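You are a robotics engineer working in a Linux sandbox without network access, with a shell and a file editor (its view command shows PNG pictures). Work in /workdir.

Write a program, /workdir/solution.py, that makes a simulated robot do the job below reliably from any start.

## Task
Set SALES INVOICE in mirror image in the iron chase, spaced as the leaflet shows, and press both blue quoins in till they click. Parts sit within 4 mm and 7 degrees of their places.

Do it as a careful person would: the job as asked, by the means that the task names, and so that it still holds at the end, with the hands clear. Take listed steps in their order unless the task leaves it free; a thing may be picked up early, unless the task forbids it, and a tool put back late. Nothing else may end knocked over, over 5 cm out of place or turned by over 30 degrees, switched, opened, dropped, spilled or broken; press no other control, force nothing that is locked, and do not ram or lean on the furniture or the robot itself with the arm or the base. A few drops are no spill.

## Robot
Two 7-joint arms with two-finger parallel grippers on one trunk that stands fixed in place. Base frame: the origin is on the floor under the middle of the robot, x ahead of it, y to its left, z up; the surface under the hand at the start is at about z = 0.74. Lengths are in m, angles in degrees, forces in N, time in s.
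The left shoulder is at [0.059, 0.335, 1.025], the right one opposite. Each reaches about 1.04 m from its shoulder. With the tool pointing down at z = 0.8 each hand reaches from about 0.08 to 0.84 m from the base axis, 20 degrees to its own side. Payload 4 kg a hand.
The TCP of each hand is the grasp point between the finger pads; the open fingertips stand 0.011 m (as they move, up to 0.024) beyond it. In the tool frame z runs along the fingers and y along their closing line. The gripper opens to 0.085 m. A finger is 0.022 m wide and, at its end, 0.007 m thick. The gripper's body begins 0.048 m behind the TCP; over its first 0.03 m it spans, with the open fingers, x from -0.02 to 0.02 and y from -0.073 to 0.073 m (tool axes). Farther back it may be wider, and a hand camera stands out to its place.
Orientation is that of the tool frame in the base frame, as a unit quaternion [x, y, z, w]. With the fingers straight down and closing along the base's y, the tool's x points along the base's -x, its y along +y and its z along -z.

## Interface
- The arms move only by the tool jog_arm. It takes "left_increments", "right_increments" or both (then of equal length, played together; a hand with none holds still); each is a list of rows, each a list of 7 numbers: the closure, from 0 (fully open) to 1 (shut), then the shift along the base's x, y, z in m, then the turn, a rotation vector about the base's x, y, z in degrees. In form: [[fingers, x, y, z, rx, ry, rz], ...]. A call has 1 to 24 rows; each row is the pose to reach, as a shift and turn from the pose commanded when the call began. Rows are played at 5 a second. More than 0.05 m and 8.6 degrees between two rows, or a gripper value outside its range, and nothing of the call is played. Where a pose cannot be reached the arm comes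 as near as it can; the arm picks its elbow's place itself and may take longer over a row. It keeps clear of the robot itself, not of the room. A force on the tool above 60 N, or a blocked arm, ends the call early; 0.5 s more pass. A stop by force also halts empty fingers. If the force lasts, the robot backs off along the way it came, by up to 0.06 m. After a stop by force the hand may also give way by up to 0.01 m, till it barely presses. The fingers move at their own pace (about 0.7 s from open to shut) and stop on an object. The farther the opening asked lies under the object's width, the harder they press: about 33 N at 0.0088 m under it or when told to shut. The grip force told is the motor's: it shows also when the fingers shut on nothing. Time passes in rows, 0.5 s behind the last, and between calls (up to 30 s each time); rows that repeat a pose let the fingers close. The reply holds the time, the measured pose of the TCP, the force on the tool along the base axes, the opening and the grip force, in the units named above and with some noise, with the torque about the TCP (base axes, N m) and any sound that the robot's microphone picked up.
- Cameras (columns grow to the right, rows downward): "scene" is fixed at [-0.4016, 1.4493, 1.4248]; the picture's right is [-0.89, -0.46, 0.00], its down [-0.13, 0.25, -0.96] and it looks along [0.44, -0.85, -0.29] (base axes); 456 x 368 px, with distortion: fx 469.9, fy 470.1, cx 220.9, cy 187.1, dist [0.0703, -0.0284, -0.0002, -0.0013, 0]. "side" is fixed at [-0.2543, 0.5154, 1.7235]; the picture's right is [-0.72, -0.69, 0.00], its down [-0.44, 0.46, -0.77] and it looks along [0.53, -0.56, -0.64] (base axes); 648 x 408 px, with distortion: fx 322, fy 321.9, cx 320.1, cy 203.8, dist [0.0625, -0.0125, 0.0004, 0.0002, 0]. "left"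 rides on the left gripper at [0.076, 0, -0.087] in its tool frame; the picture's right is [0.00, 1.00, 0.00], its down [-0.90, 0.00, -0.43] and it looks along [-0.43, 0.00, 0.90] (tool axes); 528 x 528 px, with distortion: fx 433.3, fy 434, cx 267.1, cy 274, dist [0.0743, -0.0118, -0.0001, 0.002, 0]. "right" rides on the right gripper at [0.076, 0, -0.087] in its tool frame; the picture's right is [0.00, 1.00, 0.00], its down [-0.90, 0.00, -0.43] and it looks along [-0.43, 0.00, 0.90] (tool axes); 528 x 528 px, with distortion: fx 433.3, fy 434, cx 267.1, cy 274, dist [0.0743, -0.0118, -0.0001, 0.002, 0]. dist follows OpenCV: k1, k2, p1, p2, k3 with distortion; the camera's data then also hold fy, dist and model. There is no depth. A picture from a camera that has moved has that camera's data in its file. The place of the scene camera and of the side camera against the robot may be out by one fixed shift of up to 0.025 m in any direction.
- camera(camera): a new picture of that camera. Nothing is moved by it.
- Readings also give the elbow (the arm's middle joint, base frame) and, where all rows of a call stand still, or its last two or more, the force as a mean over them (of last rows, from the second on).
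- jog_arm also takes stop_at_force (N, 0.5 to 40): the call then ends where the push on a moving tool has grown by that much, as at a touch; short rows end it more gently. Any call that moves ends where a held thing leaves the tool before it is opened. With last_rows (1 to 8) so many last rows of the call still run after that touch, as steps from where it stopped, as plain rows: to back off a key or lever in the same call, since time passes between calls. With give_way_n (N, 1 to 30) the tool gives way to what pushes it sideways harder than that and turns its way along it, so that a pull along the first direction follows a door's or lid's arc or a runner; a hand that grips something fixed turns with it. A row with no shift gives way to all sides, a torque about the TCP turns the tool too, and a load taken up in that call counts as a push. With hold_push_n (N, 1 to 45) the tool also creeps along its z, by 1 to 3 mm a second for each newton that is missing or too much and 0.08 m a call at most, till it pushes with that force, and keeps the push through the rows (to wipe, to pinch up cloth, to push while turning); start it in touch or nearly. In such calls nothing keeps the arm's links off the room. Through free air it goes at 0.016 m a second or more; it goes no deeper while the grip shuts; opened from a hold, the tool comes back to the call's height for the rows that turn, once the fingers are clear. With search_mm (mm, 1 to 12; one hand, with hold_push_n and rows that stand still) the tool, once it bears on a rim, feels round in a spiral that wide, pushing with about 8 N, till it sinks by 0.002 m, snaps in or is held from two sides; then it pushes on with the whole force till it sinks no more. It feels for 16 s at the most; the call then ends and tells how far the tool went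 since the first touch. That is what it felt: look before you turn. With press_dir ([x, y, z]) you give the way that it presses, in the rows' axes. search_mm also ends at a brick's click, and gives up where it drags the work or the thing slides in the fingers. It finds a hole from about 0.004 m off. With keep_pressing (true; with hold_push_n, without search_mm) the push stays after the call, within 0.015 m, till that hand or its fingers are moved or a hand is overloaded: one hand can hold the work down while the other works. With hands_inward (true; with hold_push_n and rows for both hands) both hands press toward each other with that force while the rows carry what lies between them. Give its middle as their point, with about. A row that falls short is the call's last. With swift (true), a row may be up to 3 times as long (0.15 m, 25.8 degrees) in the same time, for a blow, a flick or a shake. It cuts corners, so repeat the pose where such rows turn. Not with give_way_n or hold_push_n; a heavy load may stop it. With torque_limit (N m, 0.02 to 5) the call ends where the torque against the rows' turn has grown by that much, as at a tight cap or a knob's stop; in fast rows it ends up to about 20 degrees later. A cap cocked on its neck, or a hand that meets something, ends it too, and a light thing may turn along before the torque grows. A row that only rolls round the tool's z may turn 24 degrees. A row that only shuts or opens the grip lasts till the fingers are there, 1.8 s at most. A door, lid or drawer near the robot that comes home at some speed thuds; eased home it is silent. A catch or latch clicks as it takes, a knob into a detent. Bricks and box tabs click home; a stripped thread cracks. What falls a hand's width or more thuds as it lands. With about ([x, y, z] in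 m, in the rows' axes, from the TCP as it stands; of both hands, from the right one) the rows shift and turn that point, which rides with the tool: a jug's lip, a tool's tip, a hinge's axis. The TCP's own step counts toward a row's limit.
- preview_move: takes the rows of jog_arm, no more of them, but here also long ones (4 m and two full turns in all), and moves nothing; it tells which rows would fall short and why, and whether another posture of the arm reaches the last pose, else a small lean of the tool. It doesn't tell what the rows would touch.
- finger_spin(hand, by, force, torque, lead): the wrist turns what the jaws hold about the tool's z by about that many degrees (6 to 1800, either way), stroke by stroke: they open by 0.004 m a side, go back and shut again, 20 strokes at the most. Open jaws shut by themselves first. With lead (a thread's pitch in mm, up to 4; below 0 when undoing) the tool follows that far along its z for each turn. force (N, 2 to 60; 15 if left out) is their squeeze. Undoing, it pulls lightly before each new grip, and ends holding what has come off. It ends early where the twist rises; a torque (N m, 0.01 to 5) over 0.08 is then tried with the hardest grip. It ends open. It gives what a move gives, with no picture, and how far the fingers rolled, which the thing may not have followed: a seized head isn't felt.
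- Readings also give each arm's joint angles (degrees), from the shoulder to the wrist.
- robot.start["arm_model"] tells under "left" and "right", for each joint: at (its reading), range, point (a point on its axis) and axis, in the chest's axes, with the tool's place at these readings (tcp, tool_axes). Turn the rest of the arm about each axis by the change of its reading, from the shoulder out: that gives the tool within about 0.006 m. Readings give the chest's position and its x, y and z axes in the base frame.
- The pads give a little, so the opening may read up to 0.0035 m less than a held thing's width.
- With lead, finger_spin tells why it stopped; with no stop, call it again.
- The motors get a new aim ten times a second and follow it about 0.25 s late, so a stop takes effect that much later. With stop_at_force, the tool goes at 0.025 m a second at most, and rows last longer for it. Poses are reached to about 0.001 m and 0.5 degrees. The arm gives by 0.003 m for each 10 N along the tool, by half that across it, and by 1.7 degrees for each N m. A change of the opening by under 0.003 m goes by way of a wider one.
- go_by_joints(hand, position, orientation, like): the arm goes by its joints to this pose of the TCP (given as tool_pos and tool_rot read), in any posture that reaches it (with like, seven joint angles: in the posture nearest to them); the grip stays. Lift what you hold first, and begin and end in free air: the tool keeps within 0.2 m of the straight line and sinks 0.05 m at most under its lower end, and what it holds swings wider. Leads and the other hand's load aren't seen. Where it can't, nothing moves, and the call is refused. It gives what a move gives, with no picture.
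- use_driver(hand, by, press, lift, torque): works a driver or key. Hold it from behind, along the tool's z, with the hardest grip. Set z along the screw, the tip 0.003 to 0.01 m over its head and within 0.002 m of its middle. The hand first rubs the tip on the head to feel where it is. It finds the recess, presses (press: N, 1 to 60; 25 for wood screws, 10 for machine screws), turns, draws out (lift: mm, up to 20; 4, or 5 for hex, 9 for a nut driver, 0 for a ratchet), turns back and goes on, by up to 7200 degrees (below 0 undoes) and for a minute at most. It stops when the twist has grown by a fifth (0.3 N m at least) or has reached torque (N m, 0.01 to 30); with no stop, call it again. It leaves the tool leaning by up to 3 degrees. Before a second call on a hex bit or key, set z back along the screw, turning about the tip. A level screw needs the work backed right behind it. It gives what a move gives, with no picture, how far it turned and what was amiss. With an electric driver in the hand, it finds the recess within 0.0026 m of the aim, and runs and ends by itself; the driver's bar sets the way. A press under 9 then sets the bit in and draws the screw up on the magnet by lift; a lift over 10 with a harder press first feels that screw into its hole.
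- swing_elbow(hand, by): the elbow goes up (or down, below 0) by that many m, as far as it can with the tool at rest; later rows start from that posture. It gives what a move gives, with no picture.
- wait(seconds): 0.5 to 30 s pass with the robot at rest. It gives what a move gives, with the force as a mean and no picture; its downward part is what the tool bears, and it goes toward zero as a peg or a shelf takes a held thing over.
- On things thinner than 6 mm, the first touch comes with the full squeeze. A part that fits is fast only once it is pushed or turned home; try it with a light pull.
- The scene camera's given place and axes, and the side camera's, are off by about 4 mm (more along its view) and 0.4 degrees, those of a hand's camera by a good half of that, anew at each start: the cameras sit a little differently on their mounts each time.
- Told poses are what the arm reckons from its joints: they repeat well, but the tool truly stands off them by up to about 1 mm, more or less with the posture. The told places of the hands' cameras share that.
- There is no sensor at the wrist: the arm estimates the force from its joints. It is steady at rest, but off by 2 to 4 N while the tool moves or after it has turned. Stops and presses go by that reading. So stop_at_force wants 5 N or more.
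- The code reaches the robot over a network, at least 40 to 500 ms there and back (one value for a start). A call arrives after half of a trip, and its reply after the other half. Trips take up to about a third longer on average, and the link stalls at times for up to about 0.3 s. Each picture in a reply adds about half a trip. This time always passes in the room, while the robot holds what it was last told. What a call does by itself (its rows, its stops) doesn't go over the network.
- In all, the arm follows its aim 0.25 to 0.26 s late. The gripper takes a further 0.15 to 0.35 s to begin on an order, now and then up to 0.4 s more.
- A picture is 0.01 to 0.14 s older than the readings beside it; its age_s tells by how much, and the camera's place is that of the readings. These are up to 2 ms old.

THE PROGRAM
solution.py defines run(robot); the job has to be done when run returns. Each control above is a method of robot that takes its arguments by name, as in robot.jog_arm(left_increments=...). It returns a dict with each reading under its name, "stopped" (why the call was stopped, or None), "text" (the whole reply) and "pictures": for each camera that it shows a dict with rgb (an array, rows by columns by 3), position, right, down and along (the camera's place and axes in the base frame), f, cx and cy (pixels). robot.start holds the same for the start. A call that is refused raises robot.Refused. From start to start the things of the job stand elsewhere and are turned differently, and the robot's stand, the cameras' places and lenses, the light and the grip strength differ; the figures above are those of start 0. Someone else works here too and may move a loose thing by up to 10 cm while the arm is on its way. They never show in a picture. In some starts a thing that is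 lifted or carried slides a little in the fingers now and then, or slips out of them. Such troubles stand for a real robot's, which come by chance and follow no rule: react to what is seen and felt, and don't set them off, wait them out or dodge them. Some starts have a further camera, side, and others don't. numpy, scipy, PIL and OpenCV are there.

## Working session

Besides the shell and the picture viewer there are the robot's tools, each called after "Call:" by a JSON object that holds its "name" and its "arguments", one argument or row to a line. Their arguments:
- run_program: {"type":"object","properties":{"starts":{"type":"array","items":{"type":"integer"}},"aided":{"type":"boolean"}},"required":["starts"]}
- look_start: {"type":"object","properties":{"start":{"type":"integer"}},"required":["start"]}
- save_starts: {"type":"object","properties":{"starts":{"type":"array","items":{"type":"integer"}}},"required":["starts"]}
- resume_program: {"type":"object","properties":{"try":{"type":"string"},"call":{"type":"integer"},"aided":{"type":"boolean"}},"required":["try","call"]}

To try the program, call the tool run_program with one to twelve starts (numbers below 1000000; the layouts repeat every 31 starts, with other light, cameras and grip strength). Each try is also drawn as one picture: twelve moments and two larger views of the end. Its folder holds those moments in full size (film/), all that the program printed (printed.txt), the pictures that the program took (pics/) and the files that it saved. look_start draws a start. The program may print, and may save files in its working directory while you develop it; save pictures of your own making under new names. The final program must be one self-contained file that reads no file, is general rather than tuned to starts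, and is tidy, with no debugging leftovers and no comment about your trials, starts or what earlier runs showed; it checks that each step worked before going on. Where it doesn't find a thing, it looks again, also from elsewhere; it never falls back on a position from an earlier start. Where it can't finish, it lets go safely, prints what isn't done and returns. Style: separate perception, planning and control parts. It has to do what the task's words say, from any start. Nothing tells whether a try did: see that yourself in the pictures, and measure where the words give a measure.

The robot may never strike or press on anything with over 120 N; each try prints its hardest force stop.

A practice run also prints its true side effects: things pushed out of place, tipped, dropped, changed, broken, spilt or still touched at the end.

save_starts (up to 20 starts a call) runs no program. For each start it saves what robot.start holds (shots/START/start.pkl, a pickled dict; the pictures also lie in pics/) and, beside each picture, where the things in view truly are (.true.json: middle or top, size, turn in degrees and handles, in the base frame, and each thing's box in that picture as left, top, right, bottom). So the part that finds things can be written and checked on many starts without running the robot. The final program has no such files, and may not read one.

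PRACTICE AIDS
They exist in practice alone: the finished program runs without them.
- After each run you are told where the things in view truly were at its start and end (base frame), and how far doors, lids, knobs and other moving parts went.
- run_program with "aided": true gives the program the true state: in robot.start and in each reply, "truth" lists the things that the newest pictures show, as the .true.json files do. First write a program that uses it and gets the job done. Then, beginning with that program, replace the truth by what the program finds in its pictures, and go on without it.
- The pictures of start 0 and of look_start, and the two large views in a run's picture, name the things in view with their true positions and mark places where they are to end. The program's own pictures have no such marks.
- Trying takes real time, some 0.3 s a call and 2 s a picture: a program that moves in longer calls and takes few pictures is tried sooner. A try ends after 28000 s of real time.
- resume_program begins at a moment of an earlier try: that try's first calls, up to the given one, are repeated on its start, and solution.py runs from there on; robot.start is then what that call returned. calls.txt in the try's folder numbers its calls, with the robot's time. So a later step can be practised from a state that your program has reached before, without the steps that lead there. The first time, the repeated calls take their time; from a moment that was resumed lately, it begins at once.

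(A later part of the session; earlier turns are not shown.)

```bash
cd /workdir; ls; wc -l src/* dev/*; cat src/a_geometry.py src/b_catalogue.py
```

```text
dev
pics
runs
shots
solution.py
src
start0
view
   143 src/a_geometry.py
   159 src/b_catalogue.py
   270 src/c_perception.py
   105 src/d_scene.py
   248 src/e_planning.py
    75 src/f_control.py
   188 src/g_job.py
    10 dev/build.py
    37 dev/calib_chase.py
    27 dev/calib_fing.py
    16 dev/cam.py
    30 dev/col.py
    36 dev/core0.py
     8 dev/ed.py
    28 dev/glyphs.py
    38 dev/glyphs2.py
    78 dev/hooks.py
    25 dev/kin_test.py
    45 dev/lib.py
    30 dev/mini.py
     1 dev/mount0.pkl
    12 dev/sheet.py
  1188 dev/sol.py
    21 dev/t0.py
    12 dev/t1.py
    25 dev/t2.py
    27 dev/t3.py
    22 dev/t4.py
    21 dev/t5.py
     7 dev/t6.py
    16 dev/t7.py
    32 dev/t8.py
     8 dev/tile.py
     9 dev/trace.py
  2997 total
"""Sets the heading SALES INVOICE in the chase as the leaflet shows, and locks it with the two quoins.

Sections: geometry, catalogue (what the things look like and where they belong), perception,
planning, control, and the job itself. Poses are 4 x 4 matrices in the base frame, lengths are in m.
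"""
import itertools
from dataclasses import dataclass, field, replace

import cv2
import numpy as np
from numpy.linalg import inv, norm
from scipy.spatial.transform import Rotation

# ======================================================================================================
# Geometry
# ======================================================================================================

MM = 0.001
X, Y, Z = np.eye(3)
CUBE = np.array(list(itertools.product((-1.0, 1.0), repeat=3)))
CUBE_EDGES = np.array([(i, j) for i in range(8) for j in range(i) if i ^ j in (1, 2, 4)])


def frame(position=(0, 0, 0), axes=np.eye(3)):
    pose = np.eye(4)
    pose[:3, :3], pose[:3, 3] = axes, position
    return pose


def turn(axis, degrees):
    return frame(axes=Rotation.from_rotvec(np.radians(degrees) * np.asarray(axis, float)).as_matrix())


def shifted(pose, shift):
    return frame(pose[:3, 3] + shift, pose[:3, :3])


def twisted(pose, twist):
    """The pose moved by a shift and a rotation vector, both in its own axes."""
    return pose @ frame(twist[:3], Rotation.from_rotvec(twist[3:]).as_matrix())


def transform(pose, points):
    return np.asarray(points) @ pose[:3, :3].T + pose[:3, 3]


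def unit(vectors):
    return vectors / np.maximum(norm(vectors, axis=-1, keepdims=True), 1e-12)


def distance(a, b):
    return norm(a[:3, 3] - b[:3, 3])


def rotation_between(a, b):
    """Rotation vector, in degrees about the base axes, that takes pose a to pose b."""
    return np.degrees(Rotation.from_matrix(b[:3, :3] @ a[:3, :3].T).as_rotvec())


def signed_angle(a, b, axis):
    return np.degrees(np.arctan2(np.cross(a, b) @ axis, a @ b))


def wrapped(degrees):
    return (degrees + 180) % 360 - 180


class Boxes:
    """A set of oriented boxes."""

    def __init__(self, poses=(), halves=()):
        self.poses = np.reshape(poses, (-1, 4, 4))
        self.halves = np.reshape(halves, (-1, 3))

    @classmethod
    def from_mm(cls, *ranges):
        """Boxes along the axes, each given as (x0, x1, y0, y1, z0, z1) in mm."""
        spans = np.reshape(ranges, (-1, 3, 2)) * MM
        return cls([frame(middle) for middle in spans.mean(2)], np.ptp(spans, axis=2) / 2)

    def __len__(self):
        return len(self.poses)

    def __getitem__(self, index):
        return Boxes(self.poses[index], self.halves[index])

    def __add__(self, other):
        return Boxes(np.concatenate([self.poses, other.poses]), np.concatenate([self.halves, other.halves]))

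    def at(self, pose):
        return Boxes(pose @ self.poses, self.halves)

    def grown(self, margin):
        return Boxes(self.poses, self.halves + margin)

    def corners(self):
        return (CUBE * self.halves[:, None]) @ self.poses[:, :3, :3].swapaxes(1, 2) + self.poses[:, None, :3, 3]

    def edges(self):
        return self.corners()[:, CUBE_EDGES].reshape(-1, 2, 3)

    def extents(self):
        return np.einsum("nij,nj->ni", abs(self.poses[:, :3, :3]), self.halves)

    def gap(self, other, enough=0.03):
        """Least separation from the other boxes (below 0 where they overlap), capped at `enough`."""
        apart = self.poses[:, None, :3, 3] - other.poses[None, :, :3, 3]
        i, j = np.nonzero((abs(apart) - self.extents()[:, None] - other.extents()[None]).max(2) < enough)
        if not len(i):
            return enough
        a, b = self.poses[i, :3, :3], other.poses[j, :3, :3]
        rows_a, rows_b = a.swapaxes(1, 2), b.swapaxes(1, 2)
        axes = np.concatenate([rows_a, rows_b, np.cross(rows_a[:, :, None], rows_b[:, None]).reshape(-1, 9, 3)], 1)
        lengths = norm(axes, axis=2)
        gaps = (abs(axes @ apart[i, j, :, None]) - abs(axes @ a) @ self.halves[i, :, None]
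                - abs(axes @ b) @ other.halves[j, :, None])[..., 0]
        return min(enough, np.where(lengths > 1e-3, gaps / np.maximum(lengths, 1e-3), -np.inf).max(1).min())

    def hit(self, origin, rays):
        """For each ray from the origin, the multiple of it at which it first meets a box (inf if never)."""
        first = np.full(len(rays), np.inf)
        for pose, half in zip(self.poses, self.halves):
            start, along = ((origin - pose[:3, 3]) @ pose[:3, :3])[:, None], pose[:3, :3].T @ rays.T + 1e-12
            a, b = (-half[:, None] - start) / along, (half[:, None] - start) / along
            enter, leave = np.minimum(a, b).max(0), np.maximum(a, b).min(0)
            first = np.where((enter < leave) & (leave > 0), np.minimum(first, enter), first)
        return first


def joined(box_sets):
    return sum(box_sets, Boxes())


class Outline:
    """Points along straight edges, with the edges' directions."""

    def __init__(self, segments, spacing):
        counts = np.maximum(1, np.round(norm(segments[:, 1] - segments[:, 0], axis=1) / spacing)).astype(int)
        share = np.concatenate([np.arange(1, n + 1) / (n + 1) for n in counts])[:, None]
        start, end = np.repeat(segments, counts, 0).swapaxes(0, 1)
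        self.points, self.tangents = start + share * (end - start), unit(end - start)


# ======================================================================================================
# Catalogue: the gripper, the parts, the chase and the leaflet's layout
# ======================================================================================================

TABLE_Z = 0.74
UNSEEN, TABLE, SHADE, GREY, WOOD, BRASS, RED, BLUE = range(8)      # colour classes

FULL_OPENING = 0.0853
PAD_HALF_WIDTH = 0.011
TOOL_DOWN = turn(Y, 180)
CAMERA_MOUNT = frame((0.0758, 0, -0.0873)) @ turn(Y, -25.46) @ turn(Z, 90)


def fingertip_reach(opening):
    """How far the fingertips stand beyond the TCP: they swing forward as they close."""
    return np.sqrt(0.0575 ** 2 - (opening / 2 - 0.0055) ** 2) - 0.0330


def finger_boxes(opening):
    """Pad, backing bar, knuckle and links of both fingers, in the tool frame."""
    y, tip = opening / 2 / MM, fingertip_reach(opening) / MM
    return Boxes.from_mm(*[(-x, x, side * y, side * (y + thick), tip - back, tip - front)
                           for x, thick, front, back in ((11, 6.6, 0, 38), (7.5, 13, 6, 40),
                                                         (14, 27, 38, 56), (20, 42, 54, 80))
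                           for side in (-1, 1)])


def hand_boxes(opening):
    """Fingers, gripper body, wrist and cameras, in the tool frame."""
    return finger_boxes(opening) + Boxes.from_mm((-20, 20, -75, 75, -90, -52), (-46, 46, -46, 46, -310, -72),
                                                 (40, 105, -28, 28, -135, -76), (40, 90, -46, 46, -175, -135),
                                                 (-62, -40, -20, 20, -115, -80))


def open_finger_edges():
    """The edges of the open pads that the hand's camera sees against the table."""
    y, tip = FULL_OPENING / 2 / MM, fingertip_reach(FULL_OPENING) / MM - 0.9
    inner, outer = y - 0.42, y + 7.15
    edges = np.array([((-9.3, inner, tip - 5), (-9.3, inner, tip - 30)), ((-6, inner, tip), (6, inner, tip)),
                      ((11, outer, tip - 3), (11, outer, tip - 12)), ((11, outer, tip - 18), (11, outer, tip - 32))]
                     + 3 * [((10.44, inner + 1, tip - 0.56), (10.44, outer - 1, tip - 0.56))])
    return np.concatenate([edges, edges * (1, -1, 1)]) * MM


# Outlines of the mirrored type faces as x,y in 0.1 mm; a slash begins a counter.
GLYPHS = {
    "A": "-76,149 76,149 116,-149 36,-149 27,-98 -25,-98 -33,-149 -116,-149 / 0,100 17,-50 -17,-50",
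    "C": "-13,150 -54,141 -83,121 -96,95 -98,29 -17,29 -13,80 -1,91 11,85 16,70 14,-78 3,-89 -12,-85 -17,-20 "
         "-98,-20 -98,-85 -86,-117 -60,-137 -25,-149 19,-149 51,-141 85,-113 99,-66 99,78 84,114 63,135 27,148",
    "E": "-77,149 83,149 83,-149 -83,-149 -83,-92 1,-92 1,-22 -74,-22 -74,34 1,34 1,92 -77,92",
    "I": "-51,149 51,149 51,-149 -51,-149",
    "L": "-1,149 78,149 78,-149 -78,-149 -78,-100 -1,-100",
    "N": "-124,149 -25,149 -17,10 23,149 124,149 124,-149 26,-149 23,-10 -22,-149 -124,-149",
    "O": "-27,149 -59,141 -86,121 -102,86 -102,-86 -86,-121 -59,-141 -27,-149 27,-149 59,-141 86,-121 102,-86 "
         "102,86 86,121 59,141 27,149 / 0,92 15,85 20,70 20,-66 15,-81 0,-88 -15,-81 -20,-66 -20,70 -15,85",
    "S": "30,149 -18,149 -45,142 -74,119 -86,90 -88,63 -12,62 -8,88 1,94 17,84 14,65 -77,-10 -92,-41 -93,-80 "
         "-83,-115 -63,-137 -29,-149 18,-149 52,-140 76,-122 90,-92 92,-35 15,-35 12,-84 -8,-89 -16,-80 -16,-57 "
         "-4,-37 72,24 93,62 92,93 81,120 63,137",
    "V": "-108,149 -30,149 0,-55 30,149 108,149 55,-149 -55,-149",
}
LETTER_WIDTHS = dict(A=26.8, C=23.1, E=19.9, I=13.1, L=18.4, N=28.3, O=24.0, S=22.1, V=25.6)
TYPE_HEIGHT = 0.0233


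class Kind:
    """One sort of part. Its frame lies in its middle: x across it, y along it (to a letter's head), z up."""

    def __init__(self, name, colour, size_mm, shoulder_mm=None, crest_mm=None, glyph=None, flips=()):
        self.name, self.colour, self.size = name, colour, np.array(size_mm) * MM
        self.symmetries = [np.eye(4)] + [turn(axis, 180) for axis in flips]
        x, y, z = np.array(size_mm) / 2
        shoulder = shoulder_mm - z if shoulder_mm else z
        self.bounds = Boxes.from_mm((-x, x, -y, y, -z, z))
        self.body = self.shape = Boxes.from_mm((-x, x, -y, y, -z, shoulder))
        if crest_mm:
            across, along = np.array(crest_mm) / 2
            self.shape = self.body + Boxes.from_mm((-across, across, -along, along, shoulder, z))
        self.solid = self.bounds if glyph else self.shape          # `shape` hides things, `solid` is in the way
        self.loops = [np.array([point.split(",") for point in loop.split()], float) * 0.1 * MM
                      for loop in glyph.split("/")] if glyph else []
        faces = [np.column_stack([loop, np.full(len(loop), z * MM)]) for loop in self.loops]
        edges = self.body.edges()
        if colour == BLUE:                           # a quoin is bevelled below, so only its top edges show
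            edges = edges[(edges[:, :, 2] > 0).all(1)]
        self.outline = Outline(np.concatenate([edges] + [np.stack([f, np.roll(f, 1, 0)], 1) for f in faces]), 1.5 * MM)
        self.face = np.zeros((256, 256), np.uint8)
        cv2.fillPoly(self.face, [np.round(loop / (0.2 * MM) + 128).astype(np.int32) for loop in self.loops], 1)
        template = cv2.GaussianBlur(np.float32(self.face), (0, 0), 4)[43:214:5, 53:204:5]
        self.template = template / max(norm(template), 1)

    def inked(self, points):
        """Whether the type face covers these points (x, y in the part's frame)."""
        column, row = np.clip(np.round(points[:, :2] / (0.2 * MM) + 128), 0, 255).astype(int).T
        return self.face[row, column] > 0


LETTERS = {name: Kind("letter " + name, WOOD, (width, 34, TYPE_HEIGHT / MM), 21.0, glyph=GLYPHS[name],
                      flips=[Z] if name in "IO" else []) for name, width in LETTER_WIDTHS.items()}
SPACER = Kind("lead spacer", GREY, (18.7, 34, 18.7), flips=[X, Y, Z])
STICK = Kind("long spacing stick", WOOD, (16.7, 149, 18.7), flips=[X, Y, Z])
SIDE_STICK = Kind("red side stick", RED, (16.7, 116, 18.7), flips=[X, Y, Z])
RULE = Kind("brass rule", BRASS, (12.7, 149, TYPE_HEIGHT / MM), 18.7, (3, 149), flips=[Z])
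LONG_QUOIN = Kind("long quoin", BLUE, (18, 90, 22.5), 20, (10, 10), flips=[Z])
SHORT_QUOIN = Kind("short quoin", BLUE, (18, 60, 22.5), 20, (10, 10), flips=[Z])
QUOINS = (LONG_QUOIN, SHORT_QUOIN)

# The chase's frame lies on its floor in the red-marked inner corner: x to the right, y to the head.
CHASE_WIDTH, CHASE_DEPTH = 186.4, 135.7
CHASE_WALLS = Boxes.from_mm((-20, 0, -CHASE_DEPTH - 20, 20, 0, 15),
                            (CHASE_WIDTH, CHASE_WIDTH + 20, -CHASE_DEPTH - 20, 20, 0, 15),
                            (0, CHASE_WIDTH, 0, 20, 0, 15), (0, CHASE_WIDTH, -CHASE_DEPTH - 20, -CHASE_DEPTH, 0, 15))
CHASE_LUGS = Boxes.from_mm(*[(x, x + 8, -CHASE_DEPTH, 12 - CHASE_DEPTH, 0, 15) for x in (21.3, 121.3)],
                           *[(CHASE_WIDTH - 12, CHASE_WIDTH, y - 8, y, 0, 15) for y in (-19.6, -89.6)])
CHASE_PLATE = Boxes.from_mm((-46, CHASE_WIDTH + 46, -CHASE_DEPTH - 27, 27, -12, 0))
CHASE_CLAMPS = Boxes.from_mm(*[(x, x + 22, -CHASE_DEPTH / 2 - 12, -CHASE_DEPTH / 2 + 12, 0, 11)
                               for x in (-42, CHASE_WIDTH + 20)])
CHASE_SHAPE = CHASE_WALLS + CHASE_LUGS + CHASE_PLATE + CHASE_CLAMPS
CHASE_OUTLINE = Outline((CHASE_WALLS + CHASE_LUGS + CHASE_PLATE).edges(), 3 * MM)
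CHASE_MIDDLE = np.array([CHASE_WIDTH / 2, -CHASE_DEPTH / 2, 0]) * MM
CHASE_FLOOR_Z = TABLE_Z + 0.012

# The leaflet's frame lies in the middle of its foot edge, x away from the robot; it leans back on a wedge.
LEAFLET_SHAPE = (Boxes.from_mm((0, 300, -212, 212, -6, 2)).at(turn(Y, -61))
                 + Boxes.from_mm((0, 170, -212, 212, 0, 8), (70, 170, -120, 120, 0, 125)))


@dataclass(eq=False)
class Slot:
    """A part's place in the chase's frame, and the way it is slid there (none for a quoin)."""
    kind: Kind
    pose: np.ndarray
    inward: np.ndarray


def leaflet_layout():
    """The places of all parts in the leaflet's order, packed into the marked corner."""
    slots, head = [], 0.0

    def add(kind, x, y, yaw=0):
        inward = np.zeros(3) if kind in QUOINS else Y - X
        slots.append(Slot(kind, frame((x, y, kind.size[2] / 2)) @ turn(Z, yaw), inward))

    def mirrored(word):
        return [LETTERS[name] for name in reversed(word)]

    for line in ([STICK], [SPACER, *mirrored("SALES"), SPACER], [RULE], mirrored("INVOICE"), [STICK]):
        left, crosswise = 0.0, len(line) == 1
        for kind in line:
            width, depth = kind.size[1::-1] if crosswise else kind.size[:2]
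            add(kind, left + width / 2, head - depth / 2, 90 * crosswise)
            left += width
        head -= depth
    add(SIDE_STICK, STICK.size[1] + SIDE_STICK.size[0] / 2, -SIDE_STICK.size[1] / 2)
    lugs = CHASE_LUGS.poses[:, :3, 3]
    add(LONG_QUOIN, lugs[:2, 0].mean(), (9.7 - CHASE_DEPTH) * MM, 90)
    add(SHORT_QUOIN, (CHASE_WIDTH - 9.7) * MM, lugs[2:, 1].mean())
    return slots
```

```bash
cd /workdir; cat src/c_perception.py
```

```text
# ======================================================================================================
# Perception
# ======================================================================================================

def log_chroma(rgb):
    """Log ratios of red and of blue to green: they hardly change with shade."""
    logs = np.log(cv2.GaussianBlur(rgb.astype(np.float32), (0, 0), 1.0) + 4)
    return logs[..., ::2] - logs[..., 1:2]


class Camera:
    """A hand's camera: the tint it gives to grey, and how it truly sits on the tool.

    Both are found from a few pictures of the table with the fingers wide open. `offset` is what the arm's
    own reckoning is out by; it is learnt from looks at the chase.
    """

    def __init__(self, pictures):
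        chroma = np.concatenate([log_chroma(p["rgb"])[::4, ::4].reshape(-1, 2) for p in pictures])
        table = np.median(chroma[chroma.sum(1) < np.percentile(chroma.sum(1), 20) + 0.08], axis=0)
        self.grey, self.mount, self.offset = table + 0.1, CAMERA_MOUNT, np.zeros(3)
        blend = View(dict(pictures[0], rgb=np.mean([p["rgb"] for p in pictures], axis=0)), self, FULL_OPENING)
        fingers, _ = fit_edges([blend], Outline(open_finger_edges(), MM), blend.tool, (5, 5, 5, 0, 0, 0), masked=False)
        self.mount = inv(fingers) @ blend.pose


class View:
    """An undistorted picture of a hand's camera, with a colour class for each pixel."""

    def __init__(self, picture, camera, opening):
        axes = Rotation.from_matrix(np.column_stack([picture[axis] for axis in ("right", "down", "along")]))
        self.tool = frame(picture["position"] + camera.offset, axes.as_matrix()) @ inv(CAMERA_MOUNT)
        self.pose = self.tool @ camera.mount
        self.origin = self.pose[:3, 3]
        lens = np.array([[picture["f"], 0, picture["cx"]], [0, picture.get("fy", picture["f"]), picture["cy"]], Z])
        self.matrix = lens @ inv(self.pose)[:3]
        self.size = picture["rgb"].shape[1::-1]
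        maps = cv2.initUndistortRectifyMap(lens, np.array(picture.get("dist", [0] * 5), float), None, lens,
                                           self.size, cv2.CV_32FC1)
        self.rgb = cv2.remap(picture["rgb"].astype(np.float32), *maps, cv2.INTER_LINEAR, None, cv2.BORDER_REPLICATE)
        inside = cv2.remap(np.ones(self.size[::-1], np.uint8), *maps, cv2.INTER_NEAREST) > 0
        self.clear = (inside & ~self.covered(finger_boxes(opening).grown(MM).at(self.tool))).astype(np.uint8)
        self.labels, self.saturation = self._classify(log_chroma(self.rgb) - camera.grey)
        smooth, light = cv2.GaussianBlur(self.rgb, (0, 0), 0.9), cv2.blur(self.rgb, (41, 41)) + 30
        self.gradients = [cv2.Sobel(smooth, -1, *order) / (8 * light) for order in ((1, 0), (0, 1))]

    def _classify(self, chroma):
        hue, saturation = np.degrees(np.arctan2(-chroma[..., 1], chroma[..., 0])), norm(chroma, axis=2)
        labels = np.array([BLUE, RED, WOOD, BRASS, TABLE], np.uint8)[np.digitize(hue, (-70, 20, 69, 100))]
        labels[(labels == BRASS) & (saturation < 0.35)] = WOOD
        labels[(labels == BLUE) & (hue < -165)] = TABLE
        labels[saturation < np.where(labels == TABLE, 0.07, 0.16)] = GREY
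        green = cv2.blur(self.rgb[..., 1], (3, 3))
        labels[(labels == TABLE) & (green < 0.75 * np.percentile(green, 70))] = SHADE
        return labels * self.clear, saturation

    def project(self, points):
        pixels = points @ self.matrix[:, :3].T + self.matrix[:, 3]
        return np.where(pixels[..., 2:] > 0.01, pixels[..., :2] / np.maximum(pixels[..., 2:], 0.01), -1e4)

    def rays(self, pixels):
        return np.column_stack([pixels, np.ones(len(pixels))]) @ inv(self.matrix[:, :3]).T

    @staticmethod
    def sample(image, pixels):
        pixels = pixels.astype(np.float32)
        smooth = cv2.INTER_NEAREST if image.dtype == np.uint8 else cv2.INTER_LINEAR
        values = cv2.remap(image, pixels.reshape(len(pixels), -1, 2), None, smooth)
        return values.reshape(pixels.shape[:-1] + image.shape[2:])

    def covered(self, boxes):
        """Mask of the pixels that show these boxes."""
        columns, rows = np.meshgrid(*(np.linspace(1, side - 2, side // 3) for side in self.size))
        hits = np.isfinite(boxes.hit(self.origin, self.rays(np.column_stack([columns.ravel(), rows.ravel()]))))
        return cv2.resize(hits.reshape(rows.shape).astype(np.float32), self.size) > 0.25

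    def shows(self, points, blockers, masked=True):
        """Which of the points are in the picture, hidden neither by the blockers nor by the fingers."""
        in_sight = self.sample(self.clear if masked else np.ones_like(self.clear), self.project(points)) > 0
        return in_sight & (blockers.grown(-0.2 * MM).hit(self.origin, points - self.origin) > 1)

    def edge_profiles(self, outline, pose, blockers, offsets, masked):
        """For each visible outline point: the edge strength at these pixel offsets across its edge,
        and the offset that each component of a twist of the pose would give it."""
        seen = self.shows(transform(pose, outline.points), blockers, masked)
        if not seen.any():
            return np.zeros((0, len(offsets))), np.zeros((0, 6))
        points = outline.points[seen]
        pixels = self.project(transform(pose, points))
        along = unit(self.project(transform(pose, points + MM * outline.tangents[seen])) - pixels)
        across = along[:, ::-1] * (1, -1)
        slopes = np.column_stack([((self.project(transform(twisted(pose, step), points)) - pixels) * across).sum(1)
                                  for step in 1e-4 * np.eye(6)]) / 1e-4
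        line = pixels[:, None] + across[:, None] * offsets[:, None]
        change = sum(self.sample(gradient, line + step * along[:, None]) * across[:, None, axis, None].astype("f")
                     for step in (-1.5, 0, 1.5) for axis, gradient in enumerate(self.gradients)) / 3
        return np.sqrt(norm(change, axis=2)) * (self.sample(self.clear, line) if masked else 1), slopes


def fit_edges(views, outline, pose, leeway, shape=Boxes(), others=Boxes(), masked=True):
    """Move the pose, within the leeway (mm along and degrees about its own axes), till the outline lies on
    edges of the pictures. Returns the pose and the share of the visible outline that has an edge under it."""
    leeway = np.concatenate([np.multiply(leeway[:3], MM), np.radians(leeway[3:])])
    generator, moved, step = np.random.default_rng(0), np.zeros(6), 0.5

    def profiles_within(pixels):
        offsets = step * np.arange(-int(pixels / step), int(pixels / step) + 1)
        found = [view.edge_profiles(outline, pose, shape.at(pose) + others, offsets, masked) for view in views]
        return tuple(np.concatenate(arrays) for arrays in zip(*found))

    for span, count in ((1.0, 3000), (0.15, 400)):
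        slopes = profiles_within(0)[1]
        if len(slopes) < 8:
            return pose, 0.0
        profiles, slopes = profiles_within(min(70, 3 + span * (abs(slopes) @ leeway).max()))
        middle, rows = profiles.shape[1] // 2, np.arange(len(profiles))
        twists = generator.uniform(-span, span, (count, 6)) * leeway
        twists[:count // 4] /= 4
        for _ in range(7):
            part, whole = np.modf(np.clip(twists @ slopes.T / step + middle, 0, 2 * middle - 0.01))
            whole = whole.astype(int)
            scores = ((1 - part) * profiles[rows, whole] + part * profiles[rows, whole + 1]).mean(1)
            scores *= 1 - 0.03 * (((moved + twists) / (leeway + 1e-9)) ** 2).sum(1)
            best = twists[np.argsort(-scores)[:12]]
            base, a, b = best[generator.integers(len(best), size=(3, 150))]
            twists = np.concatenate([best, base + generator.uniform(0, 0.8, (150, 1)) * (a - b)
                                     + generator.normal(0, 0.02 * span, (150, 6)) * leeway])
        pose, moved = twisted(pose, best[0]), moved + best[0]
    profiles = profiles_within(3)[0]
    on_edge = (profiles[:, 3:-3].max(1) >= 0.97 * profiles.max(1)) & (profiles[:, 6] > 0.14)
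    return pose, on_edge.sum() / max(len(on_edge), 1)


@dataclass(eq=False)
class Part:
    kind: Kind
    pose: np.ndarray
    certainty: float = 1.0

    @property
    def shape(self):
        return self.kind.solid.at(self.pose)


def colour_match(view, part, others=Boxes()):
    """Share of the part's top that shows the colours it should; None if too little of it is in sight."""
    top = np.stack(np.meshgrid(*(np.linspace(-0.42, 0.42, 21) * side for side in part.kind.size[:2]),
                               part.kind.size[2] / 2), axis=-1).reshape(-1, 3)
    inked = part.kind.inked(top)
    top[~inked, 2] = part.kind.body.corners()[..., 2].max()
    points = transform(part.pose, top)
    seen = view.shows(points, others)
    if seen.mean() < 0.2:
        return None
    return np.mean((view.sample(view.labels, view.project(points)) == np.where(inked, GREY, part.kind.colour))[seen])


def disc(diameter):
    return cv2.getStructuringElement(cv2.MORPH_ELLIPSE, (diameter, diameter))


def stencil(length, width, rim):
    """Template, in cells, that rewards a filled rectangle with an empty rim."""
    inside = np.pad(np.ones((round(width), round(length)), np.float32), rim)
    return inside / inside.sum() - 0.3 * (1 - inside) / (1 - inside).sum()


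def best_matches(image, templates, yaws, method=cv2.TM_CCORR):
    """For each template its best score in the square image, with its middle (column, row) and its yaw."""
    best, middle = [(-np.inf, None, None)] * len(templates), (len(image) - 1) / 2
    for yaw in yaws:
        back = cv2.getRotationMatrix2D((middle, middle), -float(yaw), 1)
        turned = cv2.warpAffine(image, back, image.shape, flags=cv2.INTER_LINEAR | cv2.WARP_INVERSE_MAP)
        for index, template in enumerate(templates):
            _, score, _, corner = cv2.minMaxLoc(cv2.matchTemplate(turned, template, method))
            if score > best[index][0]:
                best[index] = score, back @ (*(corner + (np.array(template.shape[::-1]) - 1) / 2), 1), yaw
    return best


class Chart:
    """The table seen from above in cells of 1 mm: the colour class of what stands there, and how inky it is."""
    CORNER, SIZE = np.array([0.16, -0.84]), (1000, 1600)

    def __init__(self):
        self.cover = np.zeros(self.SIZE[::-1], np.uint8)
        self.ink = np.zeros(self.SIZE[::-1], np.float32)

    def _from_above(self, view, image, height):
        cells = np.array([[MM, 0, self.CORNER[0]], [0, MM, self.CORNER[1]], [0, 0, TABLE_Z + height], Z])
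        smooth = cv2.INTER_NEAREST if image.dtype == np.uint8 else cv2.INTER_LINEAR
        return cv2.warpPerspective(image, view.matrix @ cells, self.SIZE, flags=smooth | cv2.WARP_INVERSE_MAP)

    def draw(self, views, fixtures):
        """Enter what the views show, each cell from the one that sees it best. Returns the cells seen."""
        best = np.zeros_like(self.ink)
        for view in views:
            columns, rows = np.meshgrid(*map(np.arange, view.size))
            steepness = -unit(view.rays(np.column_stack([columns.ravel(), rows.ravel()])))[:, 2].reshape(rows.shape)
            labels = view.labels * ((steepness > 0.4) & ~view.covered(fixtures.grown(1.5 * MM)))
            margin = cv2.distanceTransform(np.pad(view.clear, 1), cv2.DIST_L2, 3)[1:-1, 1:-1]
            top, foot = (self._from_above(view, labels, height) for height in (0.018, 0.002))
            worth = self._from_above(view, (steepness * np.minimum(margin, 60)).astype("f"), 0.018)
            better = (worth > best) & (top != UNSEEN)
            ink = np.clip((0.42 - view.saturation) / 0.25, 0, 1) * cv2.erode(np.uint8(labels >= GREY), np.ones((3, 3)))
            self.cover[better] = np.where((foot == TABLE) | (top == SHADE), TABLE, top)[better]
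            self.ink[better] = self._from_above(view, ink.astype("f"), TYPE_HEIGHT)[better]
            best[better] = worth[better]
        return best > 0

    def cell(self, point):
        return (point[..., :2] - self.CORNER) / MM

    def pose(self, cell, yaw, height):
        return frame((*(self.CORNER + np.asarray(cell) * MM), TABLE_Z + height)) @ turn(Z, yaw)

    def footprint(self, boxes):
        mask = np.zeros_like(self.cover)
        for corners in boxes.corners():
            cv2.fillConvexPoly(mask, cv2.convexHull(np.round(self.cell(corners)).astype(np.int32)), 1)
        return mask > 0

    def find_fixture(self, template, allowed, yaws):
        """Score, cell and yaw of the best place for a template, in 4 mm cells, of something big."""
        image = np.float32((self.cover >= GREY) & allowed) - np.float32(self.cover == TABLE)
        image = cv2.resize(np.pad(image, ((0, 0), (0, len(image) - image.shape[1]))), None, fx=0.25, fy=0.25,
                           interpolation=cv2.INTER_AREA)
        score, cell, yaw = best_matches(image, [template], yaws)[0]
        return score, 4 * cell + 1.5, yaw

    def blobs(self, mask):
        """Cells (column, row) of each patch of the mask that is big enough to be a part."""
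        solid = cv2.morphologyEx(np.uint8(mask), cv2.MORPH_OPEN, disc(7))
        _, numbers, stats, _ = cv2.connectedComponentsWithStats(solid)
        return [np.argwhere(numbers[y:y + h, x:x + w].T == number) + (x, y)
                for number, (x, y, w, h, area) in enumerate(stats) if number and area > 150]

    def identify(self, cells):
        """The part that explains most of a blob, or None."""
        middle, radius = cv2.minEnclosingCircle(cells)
        half = int(max(radius, 18) + 10)
        corner = np.round(middle).astype(int) - half
        blob = np.zeros((2 * half, 2 * half), np.uint8)
        blob[tuple((cells - corner).T[::-1])] = self.cover[cells[:, 1], cells[:, 0]]
        bars = (self._match_bar(kind, blob, corner) for kind in (STICK, SIDE_STICK, RULE, *QUOINS))
        return next(filter(None, bars), None) or self._match_letter(blob, corner) or self._match_bar(SPACER, blob, corner)

    def _match_bar(self, kind, blob, corner):
        width, length = kind.size[:2] / MM
        image = np.float32(blob == kind.colour)
        if image.sum() < 0.6 * width * length or len(blob) < length + 12:
            return None
        if kind in QUOINS:                           # its knob and groove are of other colours
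            image = cv2.morphologyEx(image, cv2.MORPH_CLOSE, disc(15))
        if kind is SPACER:                           # a type face is grey too, but has wood round it
            image *= 1 - cv2.dilate(np.float32(blob == WOOD), disc(7))
        score, cell, yaw = best_matches(image, [stencil(width, length, 3)], range(0, 180, 3))[0]
        return Part(kind, self.pose(corner + cell, yaw, kind.size[2] / 2)) if score > 0.68 else None

    def _match_letter(self, blob, corner):
        if np.sum(blob == WOOD) < 40 or len(blob) > 140:
            return None
        ink = cv2.getRectSubPix(self.ink, blob.shape, tuple(corner + (len(blob) - 1) / 2))
        ink *= cv2.dilate(np.uint8(blob > 0), None)
        matches = best_matches(ink, [kind.template for kind in LETTERS.values()], range(0, 360, 5))
        (score, cell, yaw), kind = max(zip(matches, LETTERS.values()), key=lambda match: match[0][0])
        self.debug = [round(m[0] / (norm(ink) + 1e-6), 2) for m in matches]  # DEV
        return Part(kind, self.pose(corner + cell, yaw, TYPE_HEIGHT / 2)) if score > 0.8 * norm(ink) > 5 else None
```

```bash
cd /workdir; cat src/d_scene.py src/f_control.py
```

```text
class Scene:
    """What is known of the table: the fixed things, the loose parts and the parts that are set."""

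    def __init__(self):
        self.chart = Chart()
        self.chase = None
        self.leaflet = self.clutter = self.unknown = Boxes()
        self.area = np.zeros_like(self.chart.cover, bool)
        self.loose, self.forme = [], {}

    @property
    def fixtures(self):
        return CHASE_SHAPE.at(self.chase) + self.leaflet

    def forme_shape(self, but=None):
        """The parts that are set, in the chase's frame."""
        return joined(part.shape for slot, part in self.forme.items() if slot is not but)

    def obstacles(self, but=None):
        return (self.fixtures + self.clutter + self.unknown + self.forme_shape(but).at(self.chase)
                + joined(part.shape for part in self.loose if part is not but))

    def survey(self, views):
        """Find the fixed things and all loose parts in views of the whole table. False if the chase isn't found."""
        chart = self.chart = Chart()
        chart.draw(views, Boxes())
        if self.chase is None and not self._find_fixtures(views):
            return False
        fixed = chart.footprint(self.fixtures.grown(4 * MM))
        chart = self.chart = Chart()
        chart.draw(views, self.fixtures)
        bulky = cv2.morphologyEx(np.uint8(np.isin(chart.cover, (GREY, BLUE)) & ~fixed), cv2.MORPH_CLOSE, disc(25))
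        bulky &= cv2.morphologyEx(bulky | ((chart.cover == UNSEEN) & ~fixed), cv2.MORPH_OPEN, disc(61))
        self.area = ~fixed & (cv2.dilate(bulky, disc(25)) == 0)
        coarse = cv2.resize(np.float32(bulky), None, fx=0.05, fy=0.05, interpolation=cv2.INTER_AREA) > 0.3
        rim = np.argwhere((coarse & (cv2.erode(np.uint8(coarse), None) == 0)).T) * 20 + 9.5
        self.clutter = Boxes([chart.pose(cell, 0, 0.03) for cell in rim], [(0.01, 0.01, 0.035)] * len(rim))
        self.loose = []
        self._explain(views)
        return True

    def _find_fixtures(self, views):
        chart, (width, depth, _) = self.chart, CHASE_PLATE.halves[0] / (2 * MM)
        score, cell, yaw = chart.find_fixture(stencil(width, depth, 3), True, range(-130, -49, 2))
        guess = chart.pose(cell, yaw, CHASE_FLOOR_Z - TABLE_Z) @ frame(-CHASE_MIDDLE)
        chase, share = fit_edges(views, CHASE_OUTLINE, guess, (10, 10, 0, 0, 0, 3), CHASE_SHAPE)
        dev("chase found", round(score, 2), round(share, 2), chase[:3, 3].round(4))  # DEV
        if score < 0.9 or share < 0.15:
            return False
        foot = np.pad(np.ones((104, 15), np.float32), ((3, 3), (4, 0)), constant_values=-1)
        score, cell, yaw = chart.find_fixture(foot / foot.size, ~chart.footprint(CHASE_SHAPE.at(chase)), range(-20, 21))
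        dev("leaflet", round(score, 2), yaw)  # DEV
        if score < 0.4:
            return False
        self.chase, self.leaflet = chase, LEAFLET_SHAPE.at(chart.pose(cell, yaw, 0) @ frame(-0.022 * X))
        return True

    def register(self, view, camera, hidden=Boxes(), trust=0.3):
        """The chase's pose as this view has it. Part of the difference goes into the camera's offset."""
        shape = CHASE_SHAPE + self.forme_shape().grown(MM)
        seen, share = fit_edges([view], CHASE_OUTLINE, self.chase, (5, 5, 5, 0, 0, 1.5), shape, hidden)
        if share < 0.5:
            return self.chase
        error = transform(seen, CHASE_MIDDLE) - transform(self.chase, CHASE_MIDDLE)
        camera.offset = camera.offset - trust * error
        return fit_edges([view], CHASE_OUTLINE, shifted(seen, (trust - 1) * error[2] * Z), (2, 2, 0, 0, 0, 0.5),
                         shape, hidden)[0]

    def update(self, view, afresh_at=None):
        """Take in a new view. What lies at the given point is identified anew."""
        chart = self.chart
        chart.draw([view], self.fixtures + self.forme_shape().at(self.chase))
        self.loose = [part for part in self.loose if np.mean(chart.cover[chart.footprint(part.shape)] == TABLE) < 0.4
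                      and (afresh_at is None or norm(part.pose[:2, 3] - afresh_at[:2]) > 0.025)]
        self._explain([view])

    def take_away(self, part):
        self.loose.remove(part)
        self.chart.cover[self.chart.footprint(part.shape.grown(8 * MM))] = TABLE

    def _explain(self, views):
        """Name the blobs of the chart that no known part accounts for; the rest stay as unknown things."""
        chart = self.chart
        for _ in range(3):
            known = chart.footprint(joined(part.shape for part in self.loose).grown(5 * MM))
            blobs = chart.blobs((chart.cover >= GREY) & self.area & ~known)
            parts = [confirmed(chart.identify(cells), views) for cells in blobs]
            self.loose += filter(None, parts)
            if not any(parts):
                break
        rectangles = [cv2.minAreaRect(cells) for cells, part in zip(blobs, parts) if not part]
        self.unknown = Boxes([chart.pose(middle, yaw, 0.015) for middle, _, yaw in rectangles],
                             [(a * MM / 2, b * MM / 2, 0.015) for _, (a, b), _ in rectangles])


def confirmed(part, views):
    """The part as the edges in the best view of it place it; None if they don't bear it out."""
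    if part is None:
        return None
    corners = part.kind.bounds.at(part.pose).corners()[0]
    view = max(views, key=lambda view: view.shows(corners, Boxes()).sum() - distance(view.pose, part.pose))
    pose, share = fit_edges([view], part.kind.outline, part.pose, (4, 4, 0, 0, 0, 6), part.kind.shape)
    return Part(part.kind, pose, share) if share > 0.5 else None


# ======================================================================================================
# Control
# ======================================================================================================

class Hand:
    """One arm with its gripper and camera."""
    MOST_ROWS = 24

    def __init__(self, robot, name):
        self.robot, self.name = robot, name
        self.reach, self.reply = Reach(robot.start, name), robot.start
        self.closure, self.camera, self.correction = 0.0, None, np.eye(4)

    @property
    def pose(self):
        """The tool's pose, in the same reckoning as the last picture."""
        axes = Rotation.from_quat(self.reply[self.name + "_tool_rot"]).as_matrix()
        return frame(self.reply[self.name + "_tool_pos"], axes) @ self.correction

    @property
    def opening(self):
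        return self.reply[self.name + "_opening"]

    @property
    def force(self):
        return np.array(self.reply[self.name + "_ft_force"])

    def rows(self, path):
        now = self.pose
        return {self.name + "_increments": [[self.closure, *map(float, pose[:3, 3] - now[:3, 3]),
                                             *map(float, rotation_between(now, pose))] for pose in path]}

    def follow(self, path, opening=None, touch=None):
        """Move through the poses; with `touch` (N), only till something is met. True if the end was reached."""
        if opening is not None:
            self.closure = float(np.clip(1 - opening / FULL_OPENING, 0, 1))
        guard = {"stop_at_force": touch} if touch else {}
        while path:
            path = glide(self.pose, path[0], step=0.048) + path[1:]
            stretch, path = path[:self.MOST_ROWS], path[self.MOST_ROWS:]
            self.reply = self.robot.jog_arm(**self.rows(stretch), **guard)
            if self.reply["stopped"] or distance(self.pose, stretch[-1]) > 0.01:
                return False
        return True

    def shift(self, by, step=0.02, **how):
        return self.follow(glide(self.pose, shifted(self.pose, by), step), **how)

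    def set_opening(self, opening):
        self.closure = float(np.clip(1 - opening / FULL_OPENING, 0, 1))
        self.reply = self.robot.jog_arm(**{self.name + "_increments": [[self.closure] + [0.0] * 6] * 3})

    def picture(self):
        return self.robot.camera(camera=self.name)["pictures"][self.name]

    def look(self):
        view = View(self.picture(), self.camera, self.opening)
        self.correction = self.correction @ inv(self.pose) @ view.tool
        return view


def move_together(hands, poses):
    """Move both open hands straight to their poses at once, high above the table."""
    count = max(len(glide(hand.pose, pose)) for hand, pose in zip(hands, poses))
    while count > 0:
        rows = {}
        for hand, pose in zip(hands, poses):
            hand.closure = 0.0
            rows.update(hand.rows((glide(hand.pose, pose, count=count) + [pose])[:min(count + 1, Hand.MOST_ROWS)]))
        reply = hands[0].robot.jog_arm(**rows)
        for hand in hands:
            hand.reply = reply
        count -= Hand.MOST_ROWS
```

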